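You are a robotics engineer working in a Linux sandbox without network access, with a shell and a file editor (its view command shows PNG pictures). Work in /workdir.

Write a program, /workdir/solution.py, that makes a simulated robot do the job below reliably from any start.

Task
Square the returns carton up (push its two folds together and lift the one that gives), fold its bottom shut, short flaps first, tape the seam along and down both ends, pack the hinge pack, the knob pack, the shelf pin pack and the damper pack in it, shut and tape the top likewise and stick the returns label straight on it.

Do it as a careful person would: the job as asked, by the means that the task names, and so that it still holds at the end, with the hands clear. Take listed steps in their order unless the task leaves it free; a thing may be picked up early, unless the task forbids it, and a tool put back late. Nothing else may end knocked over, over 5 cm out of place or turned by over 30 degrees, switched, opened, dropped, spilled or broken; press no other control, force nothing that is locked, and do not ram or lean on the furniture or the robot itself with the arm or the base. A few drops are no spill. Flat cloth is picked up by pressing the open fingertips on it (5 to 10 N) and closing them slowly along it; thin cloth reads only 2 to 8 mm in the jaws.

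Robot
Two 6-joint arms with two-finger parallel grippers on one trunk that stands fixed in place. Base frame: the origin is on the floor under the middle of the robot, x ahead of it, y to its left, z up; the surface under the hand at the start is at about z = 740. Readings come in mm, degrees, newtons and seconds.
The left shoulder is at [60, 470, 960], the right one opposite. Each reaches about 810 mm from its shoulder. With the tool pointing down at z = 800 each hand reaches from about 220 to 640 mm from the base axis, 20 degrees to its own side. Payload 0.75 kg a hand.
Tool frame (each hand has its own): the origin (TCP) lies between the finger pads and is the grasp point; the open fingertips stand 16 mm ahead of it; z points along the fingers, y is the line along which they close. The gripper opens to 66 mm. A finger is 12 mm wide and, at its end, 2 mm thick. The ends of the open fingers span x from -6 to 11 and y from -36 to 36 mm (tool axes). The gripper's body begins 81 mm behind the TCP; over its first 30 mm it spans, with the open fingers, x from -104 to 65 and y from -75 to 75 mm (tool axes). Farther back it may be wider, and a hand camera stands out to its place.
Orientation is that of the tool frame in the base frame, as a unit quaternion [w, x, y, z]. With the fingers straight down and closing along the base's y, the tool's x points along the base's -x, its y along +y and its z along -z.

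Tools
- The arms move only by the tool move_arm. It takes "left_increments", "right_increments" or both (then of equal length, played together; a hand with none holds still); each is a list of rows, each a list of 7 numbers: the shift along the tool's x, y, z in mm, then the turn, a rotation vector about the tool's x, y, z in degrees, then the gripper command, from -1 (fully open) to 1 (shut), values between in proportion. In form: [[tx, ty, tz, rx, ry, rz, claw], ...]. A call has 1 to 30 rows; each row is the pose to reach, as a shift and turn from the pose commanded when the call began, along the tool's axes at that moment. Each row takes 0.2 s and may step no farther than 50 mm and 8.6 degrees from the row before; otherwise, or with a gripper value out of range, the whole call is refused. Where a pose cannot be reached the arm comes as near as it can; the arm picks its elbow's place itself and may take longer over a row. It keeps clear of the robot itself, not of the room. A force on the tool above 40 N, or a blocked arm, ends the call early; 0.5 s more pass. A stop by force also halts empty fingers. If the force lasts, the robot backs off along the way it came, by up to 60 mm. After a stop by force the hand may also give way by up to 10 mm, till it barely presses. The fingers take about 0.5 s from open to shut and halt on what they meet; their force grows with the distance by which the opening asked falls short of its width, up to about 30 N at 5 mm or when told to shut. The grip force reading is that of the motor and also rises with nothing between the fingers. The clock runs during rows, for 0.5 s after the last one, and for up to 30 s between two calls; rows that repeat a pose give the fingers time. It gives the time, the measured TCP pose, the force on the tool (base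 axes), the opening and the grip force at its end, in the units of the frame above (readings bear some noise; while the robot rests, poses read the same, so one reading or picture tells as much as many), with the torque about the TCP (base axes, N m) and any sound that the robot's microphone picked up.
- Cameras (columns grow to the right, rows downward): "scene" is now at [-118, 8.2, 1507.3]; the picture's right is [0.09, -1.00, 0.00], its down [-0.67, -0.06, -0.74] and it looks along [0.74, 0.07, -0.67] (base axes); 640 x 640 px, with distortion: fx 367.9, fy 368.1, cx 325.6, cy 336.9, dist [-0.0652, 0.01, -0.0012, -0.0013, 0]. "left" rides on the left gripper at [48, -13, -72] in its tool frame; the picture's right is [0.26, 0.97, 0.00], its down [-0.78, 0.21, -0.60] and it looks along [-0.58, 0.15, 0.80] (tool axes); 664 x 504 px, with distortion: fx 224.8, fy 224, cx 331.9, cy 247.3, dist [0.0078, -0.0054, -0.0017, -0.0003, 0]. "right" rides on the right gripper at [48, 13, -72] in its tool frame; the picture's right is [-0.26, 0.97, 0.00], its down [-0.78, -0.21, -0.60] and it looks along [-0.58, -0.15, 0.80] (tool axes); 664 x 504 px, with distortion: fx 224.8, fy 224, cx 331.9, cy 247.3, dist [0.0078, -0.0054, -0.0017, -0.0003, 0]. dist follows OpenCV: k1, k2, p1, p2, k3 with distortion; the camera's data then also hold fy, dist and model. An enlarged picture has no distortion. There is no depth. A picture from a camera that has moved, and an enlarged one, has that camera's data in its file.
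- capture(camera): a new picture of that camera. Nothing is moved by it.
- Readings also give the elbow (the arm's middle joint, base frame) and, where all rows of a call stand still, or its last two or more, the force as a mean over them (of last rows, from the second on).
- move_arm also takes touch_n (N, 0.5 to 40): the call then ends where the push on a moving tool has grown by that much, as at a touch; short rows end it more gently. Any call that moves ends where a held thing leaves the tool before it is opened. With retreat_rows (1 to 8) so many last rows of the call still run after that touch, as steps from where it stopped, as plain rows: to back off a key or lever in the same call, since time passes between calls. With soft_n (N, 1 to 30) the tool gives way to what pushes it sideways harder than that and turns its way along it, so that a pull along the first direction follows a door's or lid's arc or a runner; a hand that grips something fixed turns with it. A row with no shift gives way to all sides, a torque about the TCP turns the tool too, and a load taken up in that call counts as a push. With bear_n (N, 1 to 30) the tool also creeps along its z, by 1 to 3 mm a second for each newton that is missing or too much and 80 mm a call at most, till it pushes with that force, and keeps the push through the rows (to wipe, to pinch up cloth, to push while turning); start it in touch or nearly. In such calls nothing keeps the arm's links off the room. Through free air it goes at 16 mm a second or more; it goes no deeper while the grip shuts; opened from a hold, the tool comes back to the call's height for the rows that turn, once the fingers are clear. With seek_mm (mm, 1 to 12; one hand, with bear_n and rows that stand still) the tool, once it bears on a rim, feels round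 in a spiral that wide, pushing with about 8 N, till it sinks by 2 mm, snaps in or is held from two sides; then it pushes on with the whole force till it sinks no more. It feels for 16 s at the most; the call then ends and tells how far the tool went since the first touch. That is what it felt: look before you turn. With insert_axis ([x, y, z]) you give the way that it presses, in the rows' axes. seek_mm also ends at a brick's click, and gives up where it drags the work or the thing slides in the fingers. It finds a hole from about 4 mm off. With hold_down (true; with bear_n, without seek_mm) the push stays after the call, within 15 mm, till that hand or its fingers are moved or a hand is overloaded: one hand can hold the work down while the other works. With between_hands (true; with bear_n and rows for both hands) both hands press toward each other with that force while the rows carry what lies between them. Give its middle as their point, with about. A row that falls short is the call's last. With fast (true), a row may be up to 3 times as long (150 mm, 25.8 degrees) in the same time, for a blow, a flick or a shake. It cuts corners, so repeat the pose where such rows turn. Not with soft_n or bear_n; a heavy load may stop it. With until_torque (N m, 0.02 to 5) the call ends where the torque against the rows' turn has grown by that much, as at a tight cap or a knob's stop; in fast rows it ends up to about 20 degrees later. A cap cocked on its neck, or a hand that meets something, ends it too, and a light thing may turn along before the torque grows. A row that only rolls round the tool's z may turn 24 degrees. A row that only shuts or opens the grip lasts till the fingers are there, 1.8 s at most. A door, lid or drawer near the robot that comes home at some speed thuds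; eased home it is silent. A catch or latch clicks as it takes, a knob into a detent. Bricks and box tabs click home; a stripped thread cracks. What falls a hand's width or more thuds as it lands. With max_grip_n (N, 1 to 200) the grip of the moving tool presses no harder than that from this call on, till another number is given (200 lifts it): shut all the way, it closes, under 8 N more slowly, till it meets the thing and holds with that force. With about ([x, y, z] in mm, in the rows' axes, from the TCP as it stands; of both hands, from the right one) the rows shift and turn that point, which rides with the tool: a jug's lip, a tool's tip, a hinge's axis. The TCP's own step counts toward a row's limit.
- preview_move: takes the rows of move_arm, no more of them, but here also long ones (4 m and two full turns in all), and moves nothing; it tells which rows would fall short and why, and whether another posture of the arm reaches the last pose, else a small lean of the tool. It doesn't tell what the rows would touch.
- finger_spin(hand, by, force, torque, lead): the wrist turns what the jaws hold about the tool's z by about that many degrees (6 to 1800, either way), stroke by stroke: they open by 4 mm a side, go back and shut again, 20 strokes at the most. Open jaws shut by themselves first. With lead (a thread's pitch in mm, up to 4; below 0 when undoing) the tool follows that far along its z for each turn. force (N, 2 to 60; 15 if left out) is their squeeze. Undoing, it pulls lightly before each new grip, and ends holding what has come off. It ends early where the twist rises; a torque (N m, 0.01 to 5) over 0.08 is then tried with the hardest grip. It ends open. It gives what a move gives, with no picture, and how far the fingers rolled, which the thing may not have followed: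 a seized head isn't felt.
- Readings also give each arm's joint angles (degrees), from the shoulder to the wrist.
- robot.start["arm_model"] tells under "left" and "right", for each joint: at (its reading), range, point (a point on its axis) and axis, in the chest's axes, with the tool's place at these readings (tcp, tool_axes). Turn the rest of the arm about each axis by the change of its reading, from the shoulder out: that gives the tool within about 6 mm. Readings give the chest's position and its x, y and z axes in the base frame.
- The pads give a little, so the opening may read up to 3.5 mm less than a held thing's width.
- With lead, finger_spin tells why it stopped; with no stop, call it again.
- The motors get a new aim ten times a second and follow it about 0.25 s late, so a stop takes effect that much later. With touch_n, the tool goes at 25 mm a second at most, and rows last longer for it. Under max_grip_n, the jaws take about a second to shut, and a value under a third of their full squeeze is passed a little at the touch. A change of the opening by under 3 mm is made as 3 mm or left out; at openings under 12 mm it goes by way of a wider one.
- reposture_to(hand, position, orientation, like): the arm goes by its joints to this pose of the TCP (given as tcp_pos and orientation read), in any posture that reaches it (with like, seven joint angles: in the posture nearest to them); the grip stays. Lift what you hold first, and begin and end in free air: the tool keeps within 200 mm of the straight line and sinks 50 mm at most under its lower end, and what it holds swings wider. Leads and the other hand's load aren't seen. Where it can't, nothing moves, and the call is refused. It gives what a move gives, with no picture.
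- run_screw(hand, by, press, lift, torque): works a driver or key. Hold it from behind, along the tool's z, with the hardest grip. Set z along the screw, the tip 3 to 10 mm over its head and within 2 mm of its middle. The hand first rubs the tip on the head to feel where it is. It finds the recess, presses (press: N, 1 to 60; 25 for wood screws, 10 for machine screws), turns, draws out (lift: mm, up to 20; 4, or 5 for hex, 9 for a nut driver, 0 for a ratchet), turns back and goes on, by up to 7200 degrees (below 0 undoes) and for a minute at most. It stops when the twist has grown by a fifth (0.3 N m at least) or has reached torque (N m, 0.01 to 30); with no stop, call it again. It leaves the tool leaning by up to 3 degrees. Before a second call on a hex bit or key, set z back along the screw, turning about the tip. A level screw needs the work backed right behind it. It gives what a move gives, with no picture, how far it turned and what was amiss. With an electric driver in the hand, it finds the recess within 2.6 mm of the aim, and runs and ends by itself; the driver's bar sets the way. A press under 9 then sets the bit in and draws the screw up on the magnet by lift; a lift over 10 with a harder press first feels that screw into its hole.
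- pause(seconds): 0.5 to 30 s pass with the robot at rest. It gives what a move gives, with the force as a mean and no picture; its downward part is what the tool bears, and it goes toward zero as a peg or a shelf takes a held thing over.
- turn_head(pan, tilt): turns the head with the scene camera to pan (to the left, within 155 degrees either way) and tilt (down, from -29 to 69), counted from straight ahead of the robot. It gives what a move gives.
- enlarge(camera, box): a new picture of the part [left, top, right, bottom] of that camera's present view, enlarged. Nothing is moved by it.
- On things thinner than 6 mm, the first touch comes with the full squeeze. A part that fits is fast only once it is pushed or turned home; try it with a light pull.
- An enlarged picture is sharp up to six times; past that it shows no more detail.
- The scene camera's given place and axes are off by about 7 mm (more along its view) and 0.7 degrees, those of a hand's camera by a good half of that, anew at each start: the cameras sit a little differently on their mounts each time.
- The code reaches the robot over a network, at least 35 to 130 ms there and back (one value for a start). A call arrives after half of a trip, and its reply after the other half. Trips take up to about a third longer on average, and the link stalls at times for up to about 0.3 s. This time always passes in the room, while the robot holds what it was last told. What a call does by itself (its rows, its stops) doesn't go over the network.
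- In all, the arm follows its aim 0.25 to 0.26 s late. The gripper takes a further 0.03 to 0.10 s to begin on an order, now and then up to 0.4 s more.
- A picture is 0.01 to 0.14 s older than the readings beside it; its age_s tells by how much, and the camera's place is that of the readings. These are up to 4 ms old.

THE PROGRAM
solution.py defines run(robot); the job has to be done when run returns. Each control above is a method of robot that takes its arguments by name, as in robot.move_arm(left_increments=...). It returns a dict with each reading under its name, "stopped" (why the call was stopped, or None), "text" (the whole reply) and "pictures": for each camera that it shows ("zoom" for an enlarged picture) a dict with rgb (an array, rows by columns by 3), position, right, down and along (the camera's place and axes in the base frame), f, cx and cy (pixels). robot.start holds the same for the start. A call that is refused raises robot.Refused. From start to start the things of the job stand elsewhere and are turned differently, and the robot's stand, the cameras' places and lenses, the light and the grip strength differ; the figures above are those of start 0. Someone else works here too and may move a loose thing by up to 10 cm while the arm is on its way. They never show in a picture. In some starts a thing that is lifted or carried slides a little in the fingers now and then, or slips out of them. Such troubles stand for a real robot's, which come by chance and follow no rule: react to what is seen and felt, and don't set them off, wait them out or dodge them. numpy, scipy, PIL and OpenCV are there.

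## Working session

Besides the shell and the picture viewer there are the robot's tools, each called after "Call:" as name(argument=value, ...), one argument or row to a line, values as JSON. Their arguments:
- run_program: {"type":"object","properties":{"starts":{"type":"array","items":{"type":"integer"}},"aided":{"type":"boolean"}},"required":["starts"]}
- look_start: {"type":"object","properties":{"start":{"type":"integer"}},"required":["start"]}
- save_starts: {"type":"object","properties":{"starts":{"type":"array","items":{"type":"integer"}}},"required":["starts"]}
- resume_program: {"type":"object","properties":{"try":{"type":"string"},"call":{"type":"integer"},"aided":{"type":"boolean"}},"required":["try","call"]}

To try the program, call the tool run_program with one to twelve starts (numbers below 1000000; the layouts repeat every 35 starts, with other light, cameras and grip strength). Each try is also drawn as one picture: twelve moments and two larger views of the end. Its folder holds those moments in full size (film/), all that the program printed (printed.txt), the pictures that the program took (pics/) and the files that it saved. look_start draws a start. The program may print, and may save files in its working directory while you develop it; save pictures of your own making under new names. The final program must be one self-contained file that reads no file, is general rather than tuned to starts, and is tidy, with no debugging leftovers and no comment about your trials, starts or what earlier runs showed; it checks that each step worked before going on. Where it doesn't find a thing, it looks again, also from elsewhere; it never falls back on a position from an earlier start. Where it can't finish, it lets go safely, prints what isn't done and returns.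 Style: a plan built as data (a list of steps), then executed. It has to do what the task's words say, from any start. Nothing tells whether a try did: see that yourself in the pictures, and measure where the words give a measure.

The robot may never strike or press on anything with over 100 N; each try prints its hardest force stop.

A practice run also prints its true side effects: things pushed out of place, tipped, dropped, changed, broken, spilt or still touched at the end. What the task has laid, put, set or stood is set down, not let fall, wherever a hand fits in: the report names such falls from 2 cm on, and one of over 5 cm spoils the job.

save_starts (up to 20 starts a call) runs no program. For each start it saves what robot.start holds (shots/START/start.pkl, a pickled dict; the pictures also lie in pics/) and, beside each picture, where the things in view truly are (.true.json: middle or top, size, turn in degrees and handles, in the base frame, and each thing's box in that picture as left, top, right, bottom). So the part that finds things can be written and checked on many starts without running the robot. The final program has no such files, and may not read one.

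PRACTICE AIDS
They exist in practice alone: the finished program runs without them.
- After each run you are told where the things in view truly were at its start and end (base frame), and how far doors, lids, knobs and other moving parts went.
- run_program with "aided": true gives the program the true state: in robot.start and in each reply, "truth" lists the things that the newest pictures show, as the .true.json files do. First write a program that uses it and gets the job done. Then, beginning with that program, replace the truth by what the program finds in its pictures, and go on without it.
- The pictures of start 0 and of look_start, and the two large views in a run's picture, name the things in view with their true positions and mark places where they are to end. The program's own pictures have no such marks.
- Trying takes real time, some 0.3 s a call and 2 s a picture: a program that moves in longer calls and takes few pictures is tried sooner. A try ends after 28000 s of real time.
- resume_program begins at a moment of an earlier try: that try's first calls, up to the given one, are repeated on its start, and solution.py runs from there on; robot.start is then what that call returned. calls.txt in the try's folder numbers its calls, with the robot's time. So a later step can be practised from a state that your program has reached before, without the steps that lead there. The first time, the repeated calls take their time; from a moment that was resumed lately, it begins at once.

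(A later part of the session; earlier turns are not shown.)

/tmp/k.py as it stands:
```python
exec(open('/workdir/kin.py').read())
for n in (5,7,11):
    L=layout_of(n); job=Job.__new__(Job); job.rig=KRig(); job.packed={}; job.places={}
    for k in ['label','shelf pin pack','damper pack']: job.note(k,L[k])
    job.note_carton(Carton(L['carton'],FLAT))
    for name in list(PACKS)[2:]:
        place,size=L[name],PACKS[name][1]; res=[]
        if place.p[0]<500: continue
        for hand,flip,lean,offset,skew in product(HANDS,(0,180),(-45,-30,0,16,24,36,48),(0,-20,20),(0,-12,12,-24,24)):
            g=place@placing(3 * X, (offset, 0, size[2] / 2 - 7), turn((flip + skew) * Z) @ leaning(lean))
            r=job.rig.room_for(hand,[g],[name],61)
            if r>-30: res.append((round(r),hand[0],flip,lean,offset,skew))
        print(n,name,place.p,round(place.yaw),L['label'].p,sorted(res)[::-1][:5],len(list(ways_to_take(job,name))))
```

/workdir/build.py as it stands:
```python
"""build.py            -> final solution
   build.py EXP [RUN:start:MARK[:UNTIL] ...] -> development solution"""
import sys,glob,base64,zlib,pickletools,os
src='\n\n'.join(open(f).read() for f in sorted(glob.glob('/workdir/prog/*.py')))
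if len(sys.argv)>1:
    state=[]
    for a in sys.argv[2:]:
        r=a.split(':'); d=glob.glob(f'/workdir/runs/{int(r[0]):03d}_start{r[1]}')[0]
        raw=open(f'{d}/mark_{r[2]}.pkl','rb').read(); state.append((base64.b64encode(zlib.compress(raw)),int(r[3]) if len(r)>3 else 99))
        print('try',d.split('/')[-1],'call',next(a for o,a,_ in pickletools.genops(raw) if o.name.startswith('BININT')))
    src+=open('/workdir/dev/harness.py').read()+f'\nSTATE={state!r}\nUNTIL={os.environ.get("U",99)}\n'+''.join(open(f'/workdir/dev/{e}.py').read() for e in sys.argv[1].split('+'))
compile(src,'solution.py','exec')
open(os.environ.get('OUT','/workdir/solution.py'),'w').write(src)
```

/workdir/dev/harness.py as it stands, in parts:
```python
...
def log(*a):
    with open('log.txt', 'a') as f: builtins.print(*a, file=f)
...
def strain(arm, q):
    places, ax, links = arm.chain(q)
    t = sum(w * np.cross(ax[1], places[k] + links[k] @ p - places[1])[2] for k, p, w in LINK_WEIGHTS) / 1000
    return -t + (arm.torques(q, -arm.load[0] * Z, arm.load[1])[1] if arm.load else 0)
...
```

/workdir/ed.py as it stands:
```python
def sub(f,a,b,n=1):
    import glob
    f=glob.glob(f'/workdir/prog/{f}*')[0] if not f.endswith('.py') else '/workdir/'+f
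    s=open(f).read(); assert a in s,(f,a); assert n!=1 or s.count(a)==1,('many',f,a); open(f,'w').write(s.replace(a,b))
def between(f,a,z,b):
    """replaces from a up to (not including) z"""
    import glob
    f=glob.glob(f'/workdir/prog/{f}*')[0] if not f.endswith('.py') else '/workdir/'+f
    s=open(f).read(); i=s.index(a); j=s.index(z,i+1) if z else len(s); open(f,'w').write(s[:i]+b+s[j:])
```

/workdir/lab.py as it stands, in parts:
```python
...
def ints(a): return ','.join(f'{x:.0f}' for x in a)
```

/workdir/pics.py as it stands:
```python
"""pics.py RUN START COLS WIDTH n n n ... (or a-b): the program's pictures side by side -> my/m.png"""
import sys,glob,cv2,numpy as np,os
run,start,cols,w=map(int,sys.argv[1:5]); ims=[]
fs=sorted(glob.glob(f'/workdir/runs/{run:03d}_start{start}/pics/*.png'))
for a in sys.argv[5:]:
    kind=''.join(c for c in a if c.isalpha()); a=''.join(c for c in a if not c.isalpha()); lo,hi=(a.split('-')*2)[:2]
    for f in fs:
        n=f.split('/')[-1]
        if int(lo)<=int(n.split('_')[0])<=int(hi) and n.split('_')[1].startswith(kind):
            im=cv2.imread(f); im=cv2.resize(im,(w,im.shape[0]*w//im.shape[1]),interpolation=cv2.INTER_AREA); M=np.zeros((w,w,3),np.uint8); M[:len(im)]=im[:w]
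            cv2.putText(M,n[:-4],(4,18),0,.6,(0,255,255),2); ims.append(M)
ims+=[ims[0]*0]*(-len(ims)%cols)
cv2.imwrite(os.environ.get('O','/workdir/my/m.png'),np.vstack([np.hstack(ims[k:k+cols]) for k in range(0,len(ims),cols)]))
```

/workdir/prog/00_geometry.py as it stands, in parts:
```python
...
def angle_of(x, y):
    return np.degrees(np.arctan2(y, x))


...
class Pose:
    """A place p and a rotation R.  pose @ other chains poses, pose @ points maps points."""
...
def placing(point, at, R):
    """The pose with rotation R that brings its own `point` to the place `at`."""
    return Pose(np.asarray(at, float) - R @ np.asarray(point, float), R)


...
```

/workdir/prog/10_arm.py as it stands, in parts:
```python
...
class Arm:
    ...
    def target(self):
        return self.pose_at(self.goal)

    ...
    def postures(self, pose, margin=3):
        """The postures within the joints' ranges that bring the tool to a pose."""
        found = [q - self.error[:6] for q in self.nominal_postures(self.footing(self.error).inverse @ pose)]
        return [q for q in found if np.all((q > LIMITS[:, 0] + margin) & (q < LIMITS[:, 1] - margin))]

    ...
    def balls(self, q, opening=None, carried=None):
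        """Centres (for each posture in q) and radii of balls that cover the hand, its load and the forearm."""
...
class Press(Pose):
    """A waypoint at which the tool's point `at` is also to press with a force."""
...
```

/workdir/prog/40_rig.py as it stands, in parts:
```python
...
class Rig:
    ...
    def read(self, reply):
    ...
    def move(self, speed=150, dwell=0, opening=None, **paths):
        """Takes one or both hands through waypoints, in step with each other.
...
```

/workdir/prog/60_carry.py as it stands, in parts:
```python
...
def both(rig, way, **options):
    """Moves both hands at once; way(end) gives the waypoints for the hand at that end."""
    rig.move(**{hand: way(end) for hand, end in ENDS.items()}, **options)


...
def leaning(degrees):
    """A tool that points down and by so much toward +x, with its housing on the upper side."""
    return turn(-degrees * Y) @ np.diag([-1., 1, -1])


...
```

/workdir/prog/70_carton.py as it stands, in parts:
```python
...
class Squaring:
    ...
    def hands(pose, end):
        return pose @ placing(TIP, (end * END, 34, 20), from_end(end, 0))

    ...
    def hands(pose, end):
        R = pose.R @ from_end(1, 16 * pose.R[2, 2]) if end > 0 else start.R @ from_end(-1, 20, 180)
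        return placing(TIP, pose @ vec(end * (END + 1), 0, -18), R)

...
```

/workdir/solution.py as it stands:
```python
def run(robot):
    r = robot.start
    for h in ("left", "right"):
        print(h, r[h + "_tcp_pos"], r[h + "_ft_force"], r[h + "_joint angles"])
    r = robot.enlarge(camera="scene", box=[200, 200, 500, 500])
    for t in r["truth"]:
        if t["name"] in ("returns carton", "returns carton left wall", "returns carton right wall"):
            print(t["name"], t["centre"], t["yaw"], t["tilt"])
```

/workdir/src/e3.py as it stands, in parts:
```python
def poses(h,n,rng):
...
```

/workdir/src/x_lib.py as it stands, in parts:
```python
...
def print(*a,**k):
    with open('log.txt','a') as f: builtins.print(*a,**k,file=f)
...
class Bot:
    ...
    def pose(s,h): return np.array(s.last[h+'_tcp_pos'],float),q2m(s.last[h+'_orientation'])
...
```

Call:
resume_program(
  try="081_start271",
  call=264,
  aided=true,
)

```text
start 271: the program crashed; ended at 571 s after 1 calls; force stops 0; side effects: returns carton right is still touched; returns carton left is still touched; picture: runs/083_start271/film.png
truly, at the start (base frame, mm): returns carton middle [389.0, -148.0, 742.0], turned -78.0 degrees; hinge pack middle [260.0, 86.0, 759.0], turned -161.0 degrees; returns carton inside top [345.0, -157.0, 828.0], turned -78.0 degrees; knob pack middle [254.0, 245.0, 758.0], turned 4.0 degrees; shelf pin pack middle [380.0, 37.0, 755.0], turned 119.0 degrees; damper pack middle [364.0, 250.0, 756.0], turned 9.0 degrees; returns label middle [556.0, 18.0, 815.0], turned -76.0 degrees; returns carton left bottom flap middle [293.0, -132.0, 749.0], turned to 0.0 degrees (shut 90.0, open 0.0); returns carton front bottom flap middle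 [297.0, -167.0, 742.0], turned to 0.0 degrees (shut 90.0, open 0.0); returns carton left wall middle [382.0, -114.0, 749.0], turned to 2.0 degrees (shut 90.0, open 0.0); label feeder middle [581.0, 24.0, 777.0], turned -76.0 degrees; returns carton left top flap middle [470.0, -95.0, 749.0], turned to 0.0 degrees (shut 90.0, open 0.0); returns carton back bottom flap middle [331.0, -333.0, 752.0], turned to 0.0 degrees (shut 90.0, open 0.0); returns carton front top flap middle [481.0, -129.0, 742.0], turned to 0.0 degrees (shut 90.0, open 0.0); returns carton back wall middle [423.0, -314.0, 752.0], turned to 178.0 degrees (shut 90.0, open 0.0); returns carton back top flap middle [515.0, -295.0, 752.0], turned to 0.0 degrees (shut 90.0, open 0.0)
truly, at the end (base frame, mm): returns carton middle [364.0, -197.0, 759.0], turned -86.0 degrees; hinge pack middle [442.0, 306.0, 759.0], turned 135.0 degrees; returns carton inside top [300.0, -199.0, 832.0], turned -86.0 degrees; knob pack middle [254.0, 245.0, 758.0], turned 4.0 degrees; shelf pin pack middle [503.0, 216.0, 755.0], turned -90.0 degrees; damper pack middle [364.0, 250.0, 756.0], turned 9.0 degrees; returns label middle [556.0, 18.0, 815.0], turned -76.0 degrees; returns carton right wall middle [352.0, -320.0, 849.0], turned to 87.7 degrees (shut 90.0, open 0.0); returns carton left wall middle [333.0, -77.0, 838.0], turned to 87.7 degrees (shut 90.0, open 0.0); returns carton left top flap middle [420.0, -69.0, 860.0], turned to 0.0 degrees (shut 90.0, open 0.0); returns carton right top flap middle [439.0, -312.0, 870.0], turned to -0.0 degrees (shut 90.0, open 0.0); returns carton right bottom flap middle [303.0, -281.0, 837.0], turned to 90.0 degrees (shut 90.0, open 0.0); returns carton left bottom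 flap middle [292.0, -124.0, 827.0], turned to 89.9 degrees (shut 90.0, open 0.0); returns carton back wall middle [322.0, -200.0, 928.0], turned to 92.3 degrees (shut 90.0, open 0.0); returns carton back bottom flap middle [284.0, -205.0, 874.0], turned to 90.2 degrees (shut 90.0, open 0.0); returns carton back top flap middle [413.0, -192.0, 950.0], turned to -0.0 degrees (shut 90.0, open 0.0)
truly, parts that move: returns carton left bottom flap turns from 90 (shut) to 0 (open) degrees: 0 at the start, 0 to 104.4 on the way, 89.9 at the end; returns carton front bottom flap turns from 90 (shut) to 0 (open) degrees: 0 at the start, -1.3 to 90.3 on the way, 90.2 at the end; returns carton left wall turns from 90 (shut) to 0 (open) degrees: 2 at the start, 2 to 117 on the way, 87.7 at the end; returns carton left top flap turns from 90 (shut) to 0 (open) degrees: 0 at the start, 0 to 0 on the way, 0 at the end; returns carton back bottom flap turns from 90 (shut) to 0 (open) degrees: 0 at the start, -1.5 to 90.3 on the way, 90.2 at the end; returns carton front top flap turns from 90 (shut) to 0 (open) degrees: 0 at the start, -5.5 to 14.3 on the way, 1.1 at the end; returns carton back wall turns from 90 (shut) to 0 (open) degrees: 178 at the start, 63.1 to 178 on the way, 92.3 at the end; returns carton back top flap turns from 90 (shut) to 0 (open) degrees: 0 at the start, -7.6 to 8.8 on the way, -0 at the end
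left [349.4, -59.6, 866.7] [3.2, 6.8, -4.9] [50.0, 39.9, 0.0, 95.8, -65.4, -40.8, 41.1]
right [381.0, -333.5, 864.0] [-0.4, -12.3, -2.7] [-9.5, 41.5, 0.0, 115.3, 71.0, 96.2, -91.8]
returns carton [364.0, -197.0, 759.0] -86.0 14
Traceback (most recent call last):
  File "solution.py", line 8, in run
    print(t["name"], t["centre"], t["yaw"], t["tilt"])
                                  ~^^^^^^^
KeyError: 'yaw'
```

```bash
cd /workdir && cat > dev/sw.py <<'E'

def swing_over(job, hands, poses, force):
    rig = job.rig
    force = FORCE
    end = Pose((*job.spots["bench"].p[:2], poses[-1].p[2]), poses[-1].R)
    lifted = [pose + LIFT * Z for pose in poses + [end + (poses[-1].p - end.p) * Y, end]]

    def clamp(pose, side):
        return Press(hands(pose, side), -side * force * pose.R[:, 0])

    def tell(pose):
        T = SPY.truth; out = []
        for w in ('left', 'right'):
            try:
                c = pose.inverse @ T[f'returns carton {w} wall']['centre']; f = pose.inverse @ T[f'returns carton {w} top flap']['centre']
                h = 'left' if c[0] < 0 else 'right'; tip = pose.inverse @ rig.arms[h].pose @ TIP
                out.append(f"{h[0]} wall {ints(pose.R @ (c * (0, 1, 1)))} roll {angle_of(-(f - c)[2], (f - c)[1]):.0f} hand {ints(rig.arms[h].pose.p - rig.arms[h].target.p)} tip {ints(tip - c)} F{ints(rig.readings[h + '_ft_force'])}")
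            except KeyError: pass
        log(f'  {angle_of(pose.R[2, 2], pose.R[2, 1]):.0f}', *sorted(out), sep=' | ')
    both(rig, lambda side: [hands(poses[0], side), clamp(poses[0], side)], speed=60, dwell=2); tell(poses[0])
    for part in (lifted[:1], lifted[1:4], lifted[4:7], lifted[7:10], lifted[10:13], lifted[13:16], lifted[16:19], lifted[19:]):
        both(rig, lambda side: [clamp(pose, side) for pose in part], speed=110); tell(part[-1])
    both(rig, lambda side: clamp(end, side), speed=40); tell(end)
    both(rig, lambda side: hands(end, side), speed=40)
    both(rig, lambda side: hands(end, side) + 55 * side * end.R[:, 0], speed=90)
E
echo "FORCE, LIFT = 10, 15" > dev/k.py; python3 build.py p+sw+k 82:271:13:14
```

```text
try 082_start271 call 255
```

Call:
resume_program(
  try="082_start271",
  call=255,
  aided=true,
)

```text
start 271: the program ran to its end; ended at 739 s after 109 calls; force stops 0; side effects: returns carton is still touched; picture: runs/084_start271/film.png
truly, at the start (base frame, mm): returns carton middle [389.0, -148.0, 742.0], turned -78.0 degrees; hinge pack middle [260.0, 86.0, 759.0], turned -161.0 degrees; returns carton inside top [345.0, -157.0, 828.0], turned -78.0 degrees; knob pack middle [254.0, 245.0, 758.0], turned 4.0 degrees; shelf pin pack middle [380.0, 37.0, 755.0], turned 119.0 degrees; damper pack middle [364.0, 250.0, 756.0], turned 9.0 degrees; returns label middle [556.0, 18.0, 815.0], turned -76.0 degrees; returns carton left bottom flap middle [293.0, -132.0, 749.0], turned to 0.0 degrees (shut 90.0, open 0.0); returns carton front bottom flap middle [297.0, -167.0, 742.0], turned to 0.0 degrees (shut 90.0, open 0.0); returns carton left wall middle [382.0, -114.0, 749.0], turned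 to 2.0 degrees (shut 90.0, open 0.0); label feeder middle [581.0, 24.0, 777.0], turned -76.0 degrees; returns carton left top flap middle [470.0, -95.0, 749.0], turned to 0.0 degrees (shut 90.0, open 0.0); returns carton back bottom flap middle [331.0, -333.0, 752.0], turned to 0.0 degrees (shut 90.0, open 0.0); returns carton front top flap middle [481.0, -129.0, 742.0], turned to 0.0 degrees (shut 90.0, open 0.0); returns carton back wall middle [423.0, -314.0, 752.0], turned to 178.0 degrees (shut 90.0, open 0.0); returns carton back top flap middle [515.0, -295.0, 752.0], turned to 0.0 degrees (shut 90.0, open 0.0)
truly, at the end (base frame, mm): returns carton middle [199.0, -124.0, 876.0], turned -79.0 degrees; hinge pack middle [441.0, 307.0, 759.0], turned 135.0 degrees; returns carton inside top [284.0, -107.0, 921.0], turned -79.0 degrees; knob pack middle [254.0, 245.0, 758.0], turned 4.0 degrees; shelf pin pack middle [502.0, 217.0, 755.0], turned -90.0 degrees; damper pack middle [364.0, 250.0, 756.0], turned 9.0 degrees; returns label middle [556.0, 18.0, 815.0], turned -76.0 degrees; returns carton right wall middle [309.0, -229.0, 876.0], turned to 87.7 degrees (shut 90.0, open 0.0); returns carton right bottom flap middle [302.0, -187.0, 923.0], turned to 89.8 degrees (shut 90.0, open 0.0); red tape gun middle [370.0, -629.0, 769.0], turned 14.0 degrees; returns carton back bottom flap middle [328.0, -105.0, 927.0], turned to 90.1 degrees (shut 90.0, open 0.0); returns carton right top flap middle [309.0, -229.0, 787.0], turned to -0.0 degrees (shut 90.0, open 0.0); returns carton front bottom flap middle [242.0, -115.0, 927.0], turned to 90.1 degrees (shut 90.0, open 0.0); returns carton back wall middle [371.0, -96.0, 876.0], turned to 92.3 degrees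 (shut 90.0, open 0.0)
truly, parts that move: returns carton left bottom flap turns from 90 (shut) to 0 (open) degrees: 0 at the start, 0 to 104 on the way, 89.9 at the end; returns carton front bottom flap turns from 90 (shut) to 0 (open) degrees: 0 at the start, -1.3 to 90.3 on the way, 90.1 at the end; returns carton left wall turns from 90 (shut) to 0 (open) degrees: 2 at the start, 2 to 116.8 on the way, 87.7 at the end; returns carton left top flap turns from 90 (shut) to 0 (open) degrees: 0 at the start, 0 to 0 on the way, 0 at the end; returns carton back bottom flap turns from 90 (shut) to 0 (open) degrees: 0 at the start, -1.5 to 90.3 on the way, 90.1 at the end; returns carton front top flap turns from 90 (shut) to 0 (open) degrees: 0 at the start, -4.8 to 13.1 on the way, 0.4 at the end; returns carton back wall turns from 90 (shut) to 0 (open) degrees: 178 at the start, 63.2 to 178 on the way, 92.3 at the end; returns carton back top flap turns from 90 (shut) to 0 (open) degrees: 0 at the start, -8.6 to 7.4 on the way, 0.4 at the end
turn it upright: log() got an unexpected keyword argument 'sep'
turn it upright: log() got an unexpected keyword argument 'sep'
turn it upright: log() got an unexpected keyword argument 'sep'
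turn it upright: log() got an unexpected keyword argument 'sep'
turn it upright: log() got an unexpected keyword argument 'sep'
turn it upright: log() got an unexpected keyword argument 'sep'
```

```bash
cd /workdir && cut -c1-200 runs/084_start271/log.txt
```

```text
-13 turn it upright #255 t553
  #256 carton (356,-196,-87) c89 [89,90,89,90] err(7.4,-5.2,0.2) c88 [90,90,90,90]
PRINT turn it upright: log() got an unexpected keyword argument 'sep'
Traceback (most recent call last):
  File "solution.py", line 2036, in carry_out
    action(job, *arguments)
    ~~~~~~^^^^^^^^^^^^^^^^^
  File "solution.py", line 1518, in turn_over
    swing_over(job, hands, poses, 10)
    ~~~~~~~~~~^^^^^^^^^^^^^^^^^^^^^^^
  File "solution.py", line 2264, in swing_over
    both(rig, lambda side: [hands(poses[0], side), clamp(poses[0], side)], speed=60, dwell=2); tell(poses[0])
                                                                                               ~~~~^^^^^^^^^^
  File "solution.py", line 2263, in tell
    log(f'  {angle_of(pose.R[2, 2], pose.R[2, 1]):.0f}', *sorted(out), sep=' | ')
    ~~~^^^^^^^^^^^^^^^^^^^^^^^^^^^^^^^^^^^^^^^^^^^^^^^^^^^^^^^^^^^^^^^^^^^^^^^^^^
TypeError: log() got an unexpected keyword argument 'sep'

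  #269 carton (341,-185,-83) c89 [89,90,89,90] err(6.6,-4.8,0.3) c88 [90,90,90,90]
  #270 tape gun (528,-654,13) err(8.8,-10.5,-0.7)
  #271 hinge pack (446,306,-45) err(4.6,-0.5,0.4)
  #272 knob pack (256,243,5) err(2.3,-2.3,0.8)
  #273 shelf pin pack (508,216,-90) err(5.5,-0.8,0.2)
  #274 damper pack (368,249,9) err(3.9,-0.8,0.3)
  #275 carton (341,-185,-83) c89 [89,90,89,90] err(6.5,-4.8,0.3) c88 [90,90,90,90]
PRINT turn it upright: log() got an unexpected keyword argument 'sep'
Traceback (most recent call last):
  File "solution.py", line 2036, in carry_out
    action(job, *arguments)
    ~~~~~~^^^^^^^^^^^^^^^^^
  File "solution.py", line 1518, in turn_over
    swing_over(job, hands, poses, 10)
    ~~~~~~~~~~^^^^^^^^^^^^^^^^^^^^^^^
  File "solution.py", line 2264, in swing_over
    both(rig, lambda side: [hands(poses[0], side), clamp(poses[0], side)], speed=60, dwell=2); tell(poses[0])
                                                                                               ~~~~^^^^^^^^^^
  File "solution.py", line 2263, in tell
    log(f'  {angle_of(pose.R[2, 2], pose.R[2, 1]):.0f}', *sorted(out), sep=' | ')
    ~~~^^^^^^^^^^^^^^^^^^^^^^^^^^^^^^^^^^^^^^^^^^^^^^^^^^^^^^^^^^^^^^^^^^^^^^^^^^
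TypeError: log() got an unexpected keyword argument 'sep'

  #287 carton (324,-174,-78) c89 [89,90,89,90] err(6.1,-4.8,0.2) c88 [90,90,90,90]
  #288 tape gun (528,-654,13) err(8.9,-10.6,-0.7)
  #289 hinge pack (446,306,-45) err(4.6,-0.5,0.4)
  #290 knob pack (256,243,5) err(2.3,-2.3,0.9)
  #291 shelf pin pack (508,216,-90) err(5.5,-0.8,0.3)
  #292 damper pack (368,249,9) err(3.8,-0.8,0.2)
  #293 carton (324,-174,-78) c89 [89,90,89,90] err(6.2,-4.9,0.2) c88 [90,90,90,90]
PRINT turn it upright: log() got an unexpected keyword argument 'sep'
Traceback (most recent call last):
  File "solution.py", line 2036, in carry_out
    action(job, *arguments)
    ~~~~~~^^^^^^^^^^^^^^^^^
  File "solution.py", line 1518, in turn_over
    swing_over(job, hands, poses, 10)
    ~~~~~~~~~~^^^^^^^^^^^^^^^^^^^^^^^
  File "solution.py", line 2264, in swing_over
    both(rig, lambda side: [hands(poses[0], side), clamp(poses[0], side)], speed=60, dwell=2); tell(poses[0])
                                                                                               ~~~~^^^^^^^^^^
  File "solution.py", line 2263, in tell
    log(f'  {angle_of(pose.R[2, 2], pose.R[2, 1]):.0f}', *sorted(out), sep=' | ')
    ~~~^^^^^^^^^^^^^^^^^^^^^^^^^^^^^^^^^^^^^^^^^^^^^^^^^^^^^^^^^^^^^^^^^^^^^^^^^^
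TypeError: log() got an unexpected keyword argument 'sep'

  #305 carton (307,-164,-74) c88 [79,89,81,89] err(5.9,-4.2,0.3) c88 [90,90,90,90]
  #306 tape gun (528,-654,13) err(8.9,-10.6,-0.7)
  #307 hinge pack (446,306,-45) err(4.6,-0.6,0.4)
  #308 knob pack (256,243,5) err(2.3,-2.3,0.9)
  #309 shelf pin pack (508,216,-90) err(5.6,-0.8,0.2)
  #310 damper pack (368,249,9) err(3.8,-0.8,0.1)
  #311 carton (307,-164,-74) c88 [78,89,84,89] err(5.8,-4.2,0.2) c88 [90,90,90,90]
PRINT turn it upright: log() got an unexpected keyword argument 'sep'
Traceback (most recent call last):
  File "solution.py", line 2036, in carry_out
    action(job, *arguments)
    ~~~~~~^^^^^^^^^^^^^^^^^
  File "solution.py", line 1518, in turn_over
    swing_over(job, hands, poses, 10)
    ~~~~~~~~~~^^^^^^^^^^^^^^^^^^^^^^^
  File "solution.py", line 2264, in swing_over
    both(rig, lambda side: [hands(poses[0], side), clamp(poses[0], side)], speed=60, dwell=2); tell(poses[0])
                                                                                               ~~~~^^^^^^^^^^
  File "solution.py", line 2263, in tell
    log(f'  {angle_of(pose.R[2, 2], pose.R[2, 1]):.0f}', *sorted(out), sep=' | ')
    ~~~^^^^^^^^^^^^^^^^^^^^^^^^^^^^^^^^^^^^^^^^^^^^^^^^^^^^^^^^^^^^^^^^^^^^^^^^^^
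TypeError: log() got an unexpected keyword argument 'sep'

  #323 carton (298,-148,-74) c88 [78,89,81,89] err(5.8,-3.8,0.1) c88 [90,90,90,0]
  #324 tape gun (528,-654,13) err(8.9,-10.5,-0.7)
  #325 hinge pack (446,306,-45) err(4.6,-0.5,0.3)
  #326 knob pack (256,243,5) err(2.3,-2.4,1.1)
  #327 shelf pin pack (508,216,-90) err(5.5,-0.8,0.2)
  #328 damper pack (368,249,9) err(3.9,-0.8,0.1)
  #329 carton (298,-148,-74) c88 [78,89,82,89] err(5.8,-3.7,0.1) c88 [90,90,90,0]
PRINT turn it upright: log() got an unexpected keyword argument 'sep'
Traceback (most recent call last):
  File "solution.py", line 2036, in carry_out
    action(job, *arguments)
    ~~~~~~^^^^^^^^^^^^^^^^^
  File "solution.py", line 1518, in turn_over
    swing_over(job, hands, poses, 10)
    ~~~~~~~~~~^^^^^^^^^^^^^^^^^^^^^^^
  File "solution.py", line 2264, in swing_over
    both(rig, lambda side: [hands(poses[0], side), clamp(poses[0], side)], speed=60, dwell=2); tell(poses[0])
                                                                                               ~~~~^^^^^^^^^^
  File "solution.py", line 2263, in tell
    log(f'  {angle_of(pose.R[2, 2], pose.R[2, 1]):.0f}', *sorted(out), sep=' | ')
    ~~~^^^^^^^^^^^^^^^^^^^^^^^^^^^^^^^^^^^^^^^^^^^^^^^^^^^^^^^^^^^^^^^^^^^^^^^^^^
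TypeError: log() got an unexpected keyword argument 'sep'

  #341 carton (294,-131,-76) c89 [78,89,80,89] err(5.5,-4.4,-0.2) c88 [90,90,90,0]
  #342 tape gun (528,-654,13) err(8.9,-10.6,-0.7)
  #343 hinge pack (446,306,-45) err(4.6,-0.6,0.3)
  #344 knob pack (256,243,5) err(2.4,-2.3,0.9)
  #345 shelf pin pack (508,216,-90) err(5.6,-0.8,0.2)
  #346 damper pack (368,249,9) err(3.8,-0.8,0.2)
  #347 carton (295,-131,-76) c89 [78,89,80,89] err(5.5,-4.3,-0.2) c88 [90,90,90,0]
PRINT turn it upright: log() got an unexpected keyword argument 'sep'
Traceback (most recent call last):
  File "solution.py", line 2036, in carry_out
    action(job, *arguments)
    ~~~~~~^^^^^^^^^^^^^^^^^
  File "solution.py", line 1518, in turn_over
    swing_over(job, hands, poses, 10)
    ~~~~~~~~~~^^^^^^^^^^^^^^^^^^^^^^^
  File "solution.py", line 2264, in swing_over
    both(rig, lambda side: [hands(poses[0], side), clamp(poses[0], side)], speed=60, dwell=2); tell(poses[0])
                                                                                               ~~~~^^^^^^^^^^
  File "solution.py", line 2263, in tell
    log(f'  {angle_of(pose.R[2, 2], pose.R[2, 1]):.0f}', *sorted(out), sep=' | ')
    ~~~^^^^^^^^^^^^^^^^^^^^^^^^^^^^^^^^^^^^^^^^^^^^^^^^^^^^^^^^^^^^^^^^^^^^^^^^^^
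TypeError: log() got an unexpected keyword argument 'sep'

  #359 carton (290,-114,-79) c89 [76,89,79,89] err(5.4,-4.1,-0.1) c88 [90,90,90,0]
  #360 tape gun (528,-654,13) err(8.9,-10.6,-0.7)
  #361 hinge pack (446,306,-45) err(4.6,-0.5,0.3)
  #362 knob pack (256,243,5) err(2.3,-2.3,1.0)
  #363 shelf pin pack (508,216,-90) err(5.6,-0.8,0.2)
  #364 damper pack (368,249,9) err(3.8,-0.8,0.2)
GAVE UP
```

```bash
cd /workdir && sed -i "s/, \*sorted(out), sep=' | ')/, ' | '.join(sorted(out)))/" dev/sw.py && python3 - <<'E'
from ed import *
sub('90','''    rig = job.rig
    for hand, arm in rig.arms.items():
        name, hold''','''    rig = job.rig
    if any(arm.effort.any() for arm in rig.arms.values()):
        rig.move(speed=40, left=rig.left.goal, right=rig.right.goal)  # both stop pressing at once
    for hand, arm in rig.arms.items():
        name, hold''')
E
echo "FORCE, LIFT, ATTEMPTS = 10, 15, 1" > dev/k.py; python3 build.py p+sw+k 82:271:13:14
```

```text
try 082_start271 call 255
```

Call:
resume_program(
  try="082_start271",
  call=255,
  aided=true,
)

```text
start 271: the program ran to its end; ended at 589 s after 21 calls; force stops 0; side effects: none; picture: runs/085_start271/film.png
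truly, at the start (base frame, mm): returns carton middle [389.0, -148.0, 742.0], turned -78.0 degrees; hinge pack middle [260.0, 86.0, 759.0], turned -161.0 degrees; returns carton inside top [345.0, -157.0, 828.0], turned -78.0 degrees; knob pack middle [254.0, 245.0, 758.0], turned 4.0 degrees; shelf pin pack middle [380.0, 37.0, 755.0], turned 119.0 degrees; damper pack middle [364.0, 250.0, 756.0], turned 9.0 degrees; returns label middle [556.0, 18.0, 815.0], turned -76.0 degrees; returns carton left bottom flap middle [293.0, -132.0, 749.0], turned to 0.0 degrees (shut 90.0, open 0.0); returns carton front bottom flap middle [297.0, -167.0, 742.0], turned to 0.0 degrees (shut 90.0, open 0.0); returns carton left wall middle [382.0, -114.0, 749.0], turned to 2.0 degrees (shut 90.0, open 0.0); label feeder middle [581.0, 24.0, 777.0], turned -76.0 degrees; returns carton left top flap middle [470.0, -95.0, 749.0], turned to 0.0 degrees (shut 90.0, open 0.0); returns carton back bottom flap middle [331.0, -333.0, 752.0], turned to 0.0 degrees (shut 90.0, open 0.0); returns carton front top flap middle [481.0, -129.0, 742.0], turned to 0.0 degrees (shut 90.0, open 0.0); returns carton back wall middle [423.0, -314.0, 752.0], turned to 178.0 degrees (shut 90.0, open 0.0); returns carton back top flap middle [515.0, -295.0, 752.0], turned to 0.0 degrees (shut 90.0, open 0.0)
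truly, at the end (base frame, mm): returns carton middle [483.0, -27.0, 792.0], turned -90.0 degrees; hinge pack middle [441.0, 307.0, 759.0], turned 135.0 degrees; knob pack middle [254.0, 245.0, 758.0], turned 4.0 degrees; shelf pin pack middle [502.0, 217.0, 755.0], turned -90.0 degrees; damper pack middle [364.0, 250.0, 756.0], turned 9.0 degrees; returns label middle [556.0, 18.0, 815.0], turned -76.0 degrees; returns carton right wall middle [397.0, -152.0, 792.0], turned to 87.7 degrees (shut 90.0, open 0.0); returns carton left wall middle [395.0, 91.0, 792.0], turned to 87.7 degrees (shut 90.0, open 0.0); returns carton left top flap middle [395.0, 91.0, 882.0], turned to 0.0 degrees (shut 90.0, open 0.0); returns carton right top flap middle [397.0, -152.0, 882.0], turned to -0.0 degrees (shut 90.0, open 0.0); returns carton right bottom flap middle [395.0, -109.0, 746.0], turned to 89.9 degrees (shut 90.0, open 0.0); returns carton left bottom flap middle [397.0, 48.0, 746.0], turned to 89.9 degrees (shut 90.0, open 0.0); returns carton back wall middle [310.0, -34.0, 792.0], turned to 92.3 degrees (shut 90.0, open 0.0); returns carton back bottom flap middle [353.0, -34.0, 742.0], turned to 90.2 degrees (shut 90.0, open 0.0); returns carton front bottom flap middle [440.0, -27.0, 742.0], turned to 90.1 degrees (shut 90.0, open 0.0); returns carton back top flap middle [310.0, -34.0, 886.0], turned to 0.4 degrees (shut 90.0, open 0.0)
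truly, parts that move: returns carton left bottom flap turns from 90 (shut) to 0 (open) degrees: 0 at the start, 0 to 90 on the way, 89.9 at the end; returns carton front bottom flap turns from 90 (shut) to 0 (open) degrees: 0 at the start, 0 to 90.2 on the way, 90.1 at the end; returns carton left wall turns from 90 (shut) to 0 (open) degrees: 2 at the start, 2 to 87.7 on the way, 87.7 at the end; returns carton left top flap turns from 90 (shut) to 0 (open) degrees: 0 at the start, 0 to 0 on the way, 0 at the end; returns carton back bottom flap turns from 90 (shut) to 0 (open) degrees: 0 at the start, 0 to 90.3 on the way, 90.2 at the end; returns carton front top flap turns from 90 (shut) to 0 (open) degrees: 0 at the start, 0 to 0 on the way, 0 at the end; returns carton back wall turns from 90 (shut) to 0 (open) degrees: 178 at the start, 92.3 to 178 on the way, 92.3 at the end; returns carton back top flap turns from 90 (shut) to 0 (open) degrees: 0 at the start, 0 to 0.4 on the way, 0.4 at the end
```

```bash
cd /workdir && cut -c1-200 runs/085_start271/log.txt | head -30
```

```text
-13 turn it upright #255 t553
  #256 carton (356,-196,-87) c89 [89,90,89,90] err(7.4,-5.2,0.3) c88 [90,90,90,90]
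  0 l wall -16,-1,-1 roll 0 hand 0,1,-3 tip -2,16,-20 F-5,18,3 | r wall -7,-0,-1 roll 0 hand 1,-1,1 tip 6,8,-16 F3,-15,-4
  0 l wall -15,-1,-14 roll -0 hand 1,1,-4 tip -2,15,-8 F2,11,-5 | r wall -6,-0,-1 roll -0 hand 1,-1,1 tip 6,7,-16 F5,-14,-5
  30 l wall -12,-1,-16 roll -1 hand 1,3,-4 tip -2,17,-14 F-1,12,-6 | r wall -8,-0,-5 roll -1 hand -0,0,-0 tip 6,9,-18 F1,-12,-2
  60 l wall -9,-0,-15 roll -1 hand 0,2,-2 tip -3,16,-19 F-4,15,2 | r wall -8,-0,-8 roll -1 hand -0,-0,-1 tip 5,10,-21 F-4,-11,2
  90 l wall -13,-1,-14 roll -1 hand -1,0,-1 tip -3,13,-29 F-5,16,4 | r wall -8,-0,-10 roll -1 hand -1,-2,1 tip 5,10,-25 F-3,-11,4
  120 l wall -7,-0,-18 roll -6 hand 1,0,-0 tip -3,11,-33 F4,6,-4 | r wall -8,-0,-10 roll -7 hand -0,-2,1 tip 5,5,-30 F-1,-11,-3
  150 l wall 4,0,-12 roll -7 hand 4,2,1 tip -2,7,-30 F0,10,2 | r wall -5,-0,-12 roll -7 hand 1,-1,1 tip 7,2,-32 F5,-12,-5
  180 l wall 10,1,-10 roll -4 hand 7,3,0 tip -2,3,-28 F0,13,2 | r wall 2,0,-11 roll -4 hand 2,0,2 tip 6,1,-31 F1,-13,3
  180 l wall 14,1,-11 roll -4 hand 0,-1,1 tip -2,14,-30 F4,8,-6 | r wall 3,0,-11 roll -4 hand 2,-4,-0 tip 6,1,-29 F-3,-15,3
  180 l wall 15,1,-2 roll 0 hand -1,1,-0 tip -3,15,-20 F-4,14,3 | r wall 6,0,-2 roll 0 hand 3,-2,6 tip 6,3,-26 F-4,-16,12
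  #276 carton (400,-33,-89) c92 [-4,0,1,-1] err(4.5,-2.8,0.5) c92 [0,0,0,0]
END #276 t589
```

```bash
cd /workdir && echo "FORCE, LIFT, ATTEMPTS = 15, 32, 1" > dev/k.py; python3 build.py p+sw+k 82:271:13:14
```

```text
try 082_start271 call 255
```

Call:
resume_program(
  try="082_start271",
  call=255,
  aided=true,
)

```text
start 271: the program ran to its end; ended at 590 s after 21 calls; force stops 0; side effects: none; picture: runs/086_start271/film.png
truly, at the start (base frame, mm): returns carton middle [389.0, -148.0, 742.0], turned -78.0 degrees; hinge pack middle [260.0, 86.0, 759.0], turned -161.0 degrees; returns carton inside top [345.0, -157.0, 828.0], turned -78.0 degrees; knob pack middle [254.0, 245.0, 758.0], turned 4.0 degrees; shelf pin pack middle [380.0, 37.0, 755.0], turned 119.0 degrees; damper pack middle [364.0, 250.0, 756.0], turned 9.0 degrees; returns label middle [556.0, 18.0, 815.0], turned -76.0 degrees; returns carton left bottom flap middle [293.0, -132.0, 749.0], turned to 0.0 degrees (shut 90.0, open 0.0); returns carton front bottom flap middle [297.0, -167.0, 742.0], turned to 0.0 degrees (shut 90.0, open 0.0); returns carton left wall middle [382.0, -114.0, 749.0], turned to 2.0 degrees (shut 90.0, open 0.0); label feeder middle [581.0, 24.0, 777.0], turned -76.0 degrees; returns carton left top flap middle [470.0, -95.0, 749.0], turned to 0.0 degrees (shut 90.0, open 0.0); returns carton back bottom flap middle [331.0, -333.0, 752.0], turned to 0.0 degrees (shut 90.0, open 0.0); returns carton front top flap middle [481.0, -129.0, 742.0], turned to 0.0 degrees (shut 90.0, open 0.0); returns carton back wall middle [423.0, -314.0, 752.0], turned to 178.0 degrees (shut 90.0, open 0.0); returns carton back top flap middle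 [515.0, -295.0, 752.0], turned to 0.0 degrees (shut 90.0, open 0.0)
truly, at the end (base frame, mm): returns carton middle [482.0, -26.0, 792.0], turned -90.0 degrees; hinge pack middle [441.0, 307.0, 759.0], turned 135.0 degrees; knob pack middle [254.0, 245.0, 758.0], turned 4.0 degrees; shelf pin pack middle [502.0, 217.0, 755.0], turned -90.0 degrees; damper pack middle [364.0, 250.0, 756.0], turned 9.0 degrees; returns label middle [556.0, 18.0, 815.0], turned -76.0 degrees; returns carton right wall middle [396.0, -152.0, 792.0], turned to 87.7 degrees (shut 90.0, open 0.0); returns carton left wall middle [394.0, 91.0, 792.0], turned to 87.7 degrees (shut 90.0, open 0.0); returns carton left top flap middle [394.0, 91.0, 882.0], turned to 0.0 degrees (shut 90.0, open 0.0); returns carton right top flap middle [396.0, -152.0, 882.0], turned to -0.0 degrees (shut 90.0, open 0.0); returns carton right bottom flap middle [394.0, -109.0, 746.0], turned to 89.9 degrees (shut 90.0, open 0.0); returns carton left bottom flap middle [396.0, 48.0, 746.0], turned to 89.9 degrees (shut 90.0, open 0.0); returns carton back bottom flap middle [352.0, -34.0, 742.0], turned to 90.2 degrees (shut 90.0, open 0.0); returns carton back wall middle [308.0, -34.0, 792.0], turned to 92.3 degrees (shut 90.0, open 0.0); returns carton front bottom flap middle [439.0, -27.0, 742.0], turned to 90.1 degrees (shut 90.0, open 0.0); returns carton back top flap middle [309.0, -34.0, 886.0], turned to 0.4 degrees (shut 90.0, open 0.0)
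truly, parts that move: returns carton left bottom flap turns from 90 (shut) to 0 (open) degrees: 0 at the start, 0 to 90 on the way, 89.9 at the end; returns carton front bottom flap turns from 90 (shut) to 0 (open) degrees: 0 at the start, 0 to 90.2 on the way, 90.1 at the end; returns carton left wall turns from 90 (shut) to 0 (open) degrees: 2 at the start, 2 to 87.7 on the way, 87.7 at the end; returns carton left top flap turns from 90 (shut) to 0 (open) degrees: 0 at the start, 0 to 0 on the way, 0 at the end; returns carton back bottom flap turns from 90 (shut) to 0 (open) degrees: 0 at the start, 0 to 90.3 on the way, 90.2 at the end; returns carton front top flap turns from 90 (shut) to 0 (open) degrees: 0 at the start, 0 to 0 on the way, 0 at the end; returns carton back wall turns from 90 (shut) to 0 (open) degrees: 178 at the start, 92.3 to 178 on the way, 92.3 at the end; returns carton back top flap turns from 90 (shut) to 0 (open) degrees: 0 at the start, 0 to 0.4 on the way, 0.4 at the end
```

```bash
cd /workdir && cut -c1-200 runs/086_start271/log.txt | head -30
```

```text
-13 turn it upright #255 t553
  #256 carton (356,-196,-87) c89 [89,90,89,90] err(7.4,-5.2,0.3) c88 [90,90,90,90]
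  0 l wall -16,-1,-1 roll 0 hand -1,2,-4 tip -2,15,-21 F-5,24,3 | r wall -7,-0,0 roll 0 hand 1,-1,1 tip 6,8,-17 F2,-19,-4
  0 l wall -16,-1,-11 roll 0 hand 0,1,-5 tip -2,16,-12 F1,17,-6 | r wall -6,-0,0 roll -0 hand 1,-1,1 tip 6,7,-17 F4,-19,-5
  30 l wall -10,-1,-17 roll -0 hand 2,3,-5 tip -2,16,-14 F0,19,-5 | r wall -8,-0,-3 roll -1 hand 0,0,1 tip 6,9,-19 F3,-18,-1
  60 l wall -6,-0,-18 roll -1 hand 2,2,-2 tip -2,18,-17 F-5,23,2 | r wall -9,-0,-8 roll -1 hand -0,0,-1 tip 6,10,-22 F-2,-18,2
  90 l wall -7,-0,-20 roll -1 hand 1,1,0 tip -2,20,-26 F-4,20,3 | r wall -8,-0,-12 roll -1 hand -1,-0,-2 tip 5,10,-25 F-3,-16,2
  120 l wall -4,-0,-23 roll -1 hand 0,0,-0 tip -3,17,-33 F3,12,-5 | r wall -3,-0,-12 roll -1 hand 1,-2,0 tip 4,8,-28 F1,-16,-4
  150 l wall 7,0,-20 roll -0 hand 2,1,1 tip -4,15,-34 F-1,15,1 | r wall 1,0,-10 roll -0 hand 1,-2,1 tip 5,5,-28 F5,-18,-5
  180 l wall 14,1,-14 roll -1 hand 8,4,-0 tip -4,6,-32 F0,18,2 | r wall 3,0,-9 roll -1 hand 1,1,0 tip 6,2,-27 F2,-18,0
  180 l wall 14,1,-15 roll -1 hand 0,-1,0 tip -3,14,-34 F3,14,-5 | r wall 3,0,-10 roll -1 hand 2,-5,-1 tip 6,2,-27 F-2,-20,2
  180 l wall 15,1,-2 roll 0 hand -2,1,-1 tip -3,16,-19 F-5,20,4 | r wall 5,0,-2 roll 0 hand 2,-2,7 tip 6,2,-27 F-6,-24,13
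  #276 carton (399,-33,-89) c92 [-5,-0,0,-0] err(4.3,-2.4,0.5) c92 [0,0,0,0]
END #276 t590
```

```bash
cd /workdir && python3 - <<'E'
exec(open('lab.py').read())
a=Arm('right')
for lean in (30,40,50,55,60,65,70,75):
    for d in range(850,500,-2):
        P=placing(TIP,(60+d,-470,773),leaning(lean)); Q=a.postures(P,4)
        if Q: 
            c,r=a.balls(Q[0],22); print(lean,d,Q[0].round(0),'strain %.1f'%strain(a,Q[0]),'table gap %.0f'%((c[0][10:,2]-r[10:]).min()-740)); break
E
python3 pics.py 81 256 5 280 50-200z
```

```text
30 694 [ 0. 65. 38.  0. 46.  0.] strain 9.5 table gap 74
40 720 [ 0. 66. 42.  0. 33.  0.] strain 9.6 table gap 58
50 738 [ 0. 66. 47.  0. 17.  0.] strain 9.5 table gap 41
55 742 [ 0. 65. 50.  0.  9.  0.] strain 9.4 table gap 32
60 746 [ 0. 66. 53.  0.  1.  0.] strain 9.4 table gap 23
65 744 [ 0. 66. 57.  0. -8.  0.] strain 9.3 table gap 14
70 740 [  0.  66.  61.   0. -17.   0.] strain 9.2 table gap 5
75 732 [  0.  66.  65.   0. -26.   0.] strain 9.0 table gap -4
```

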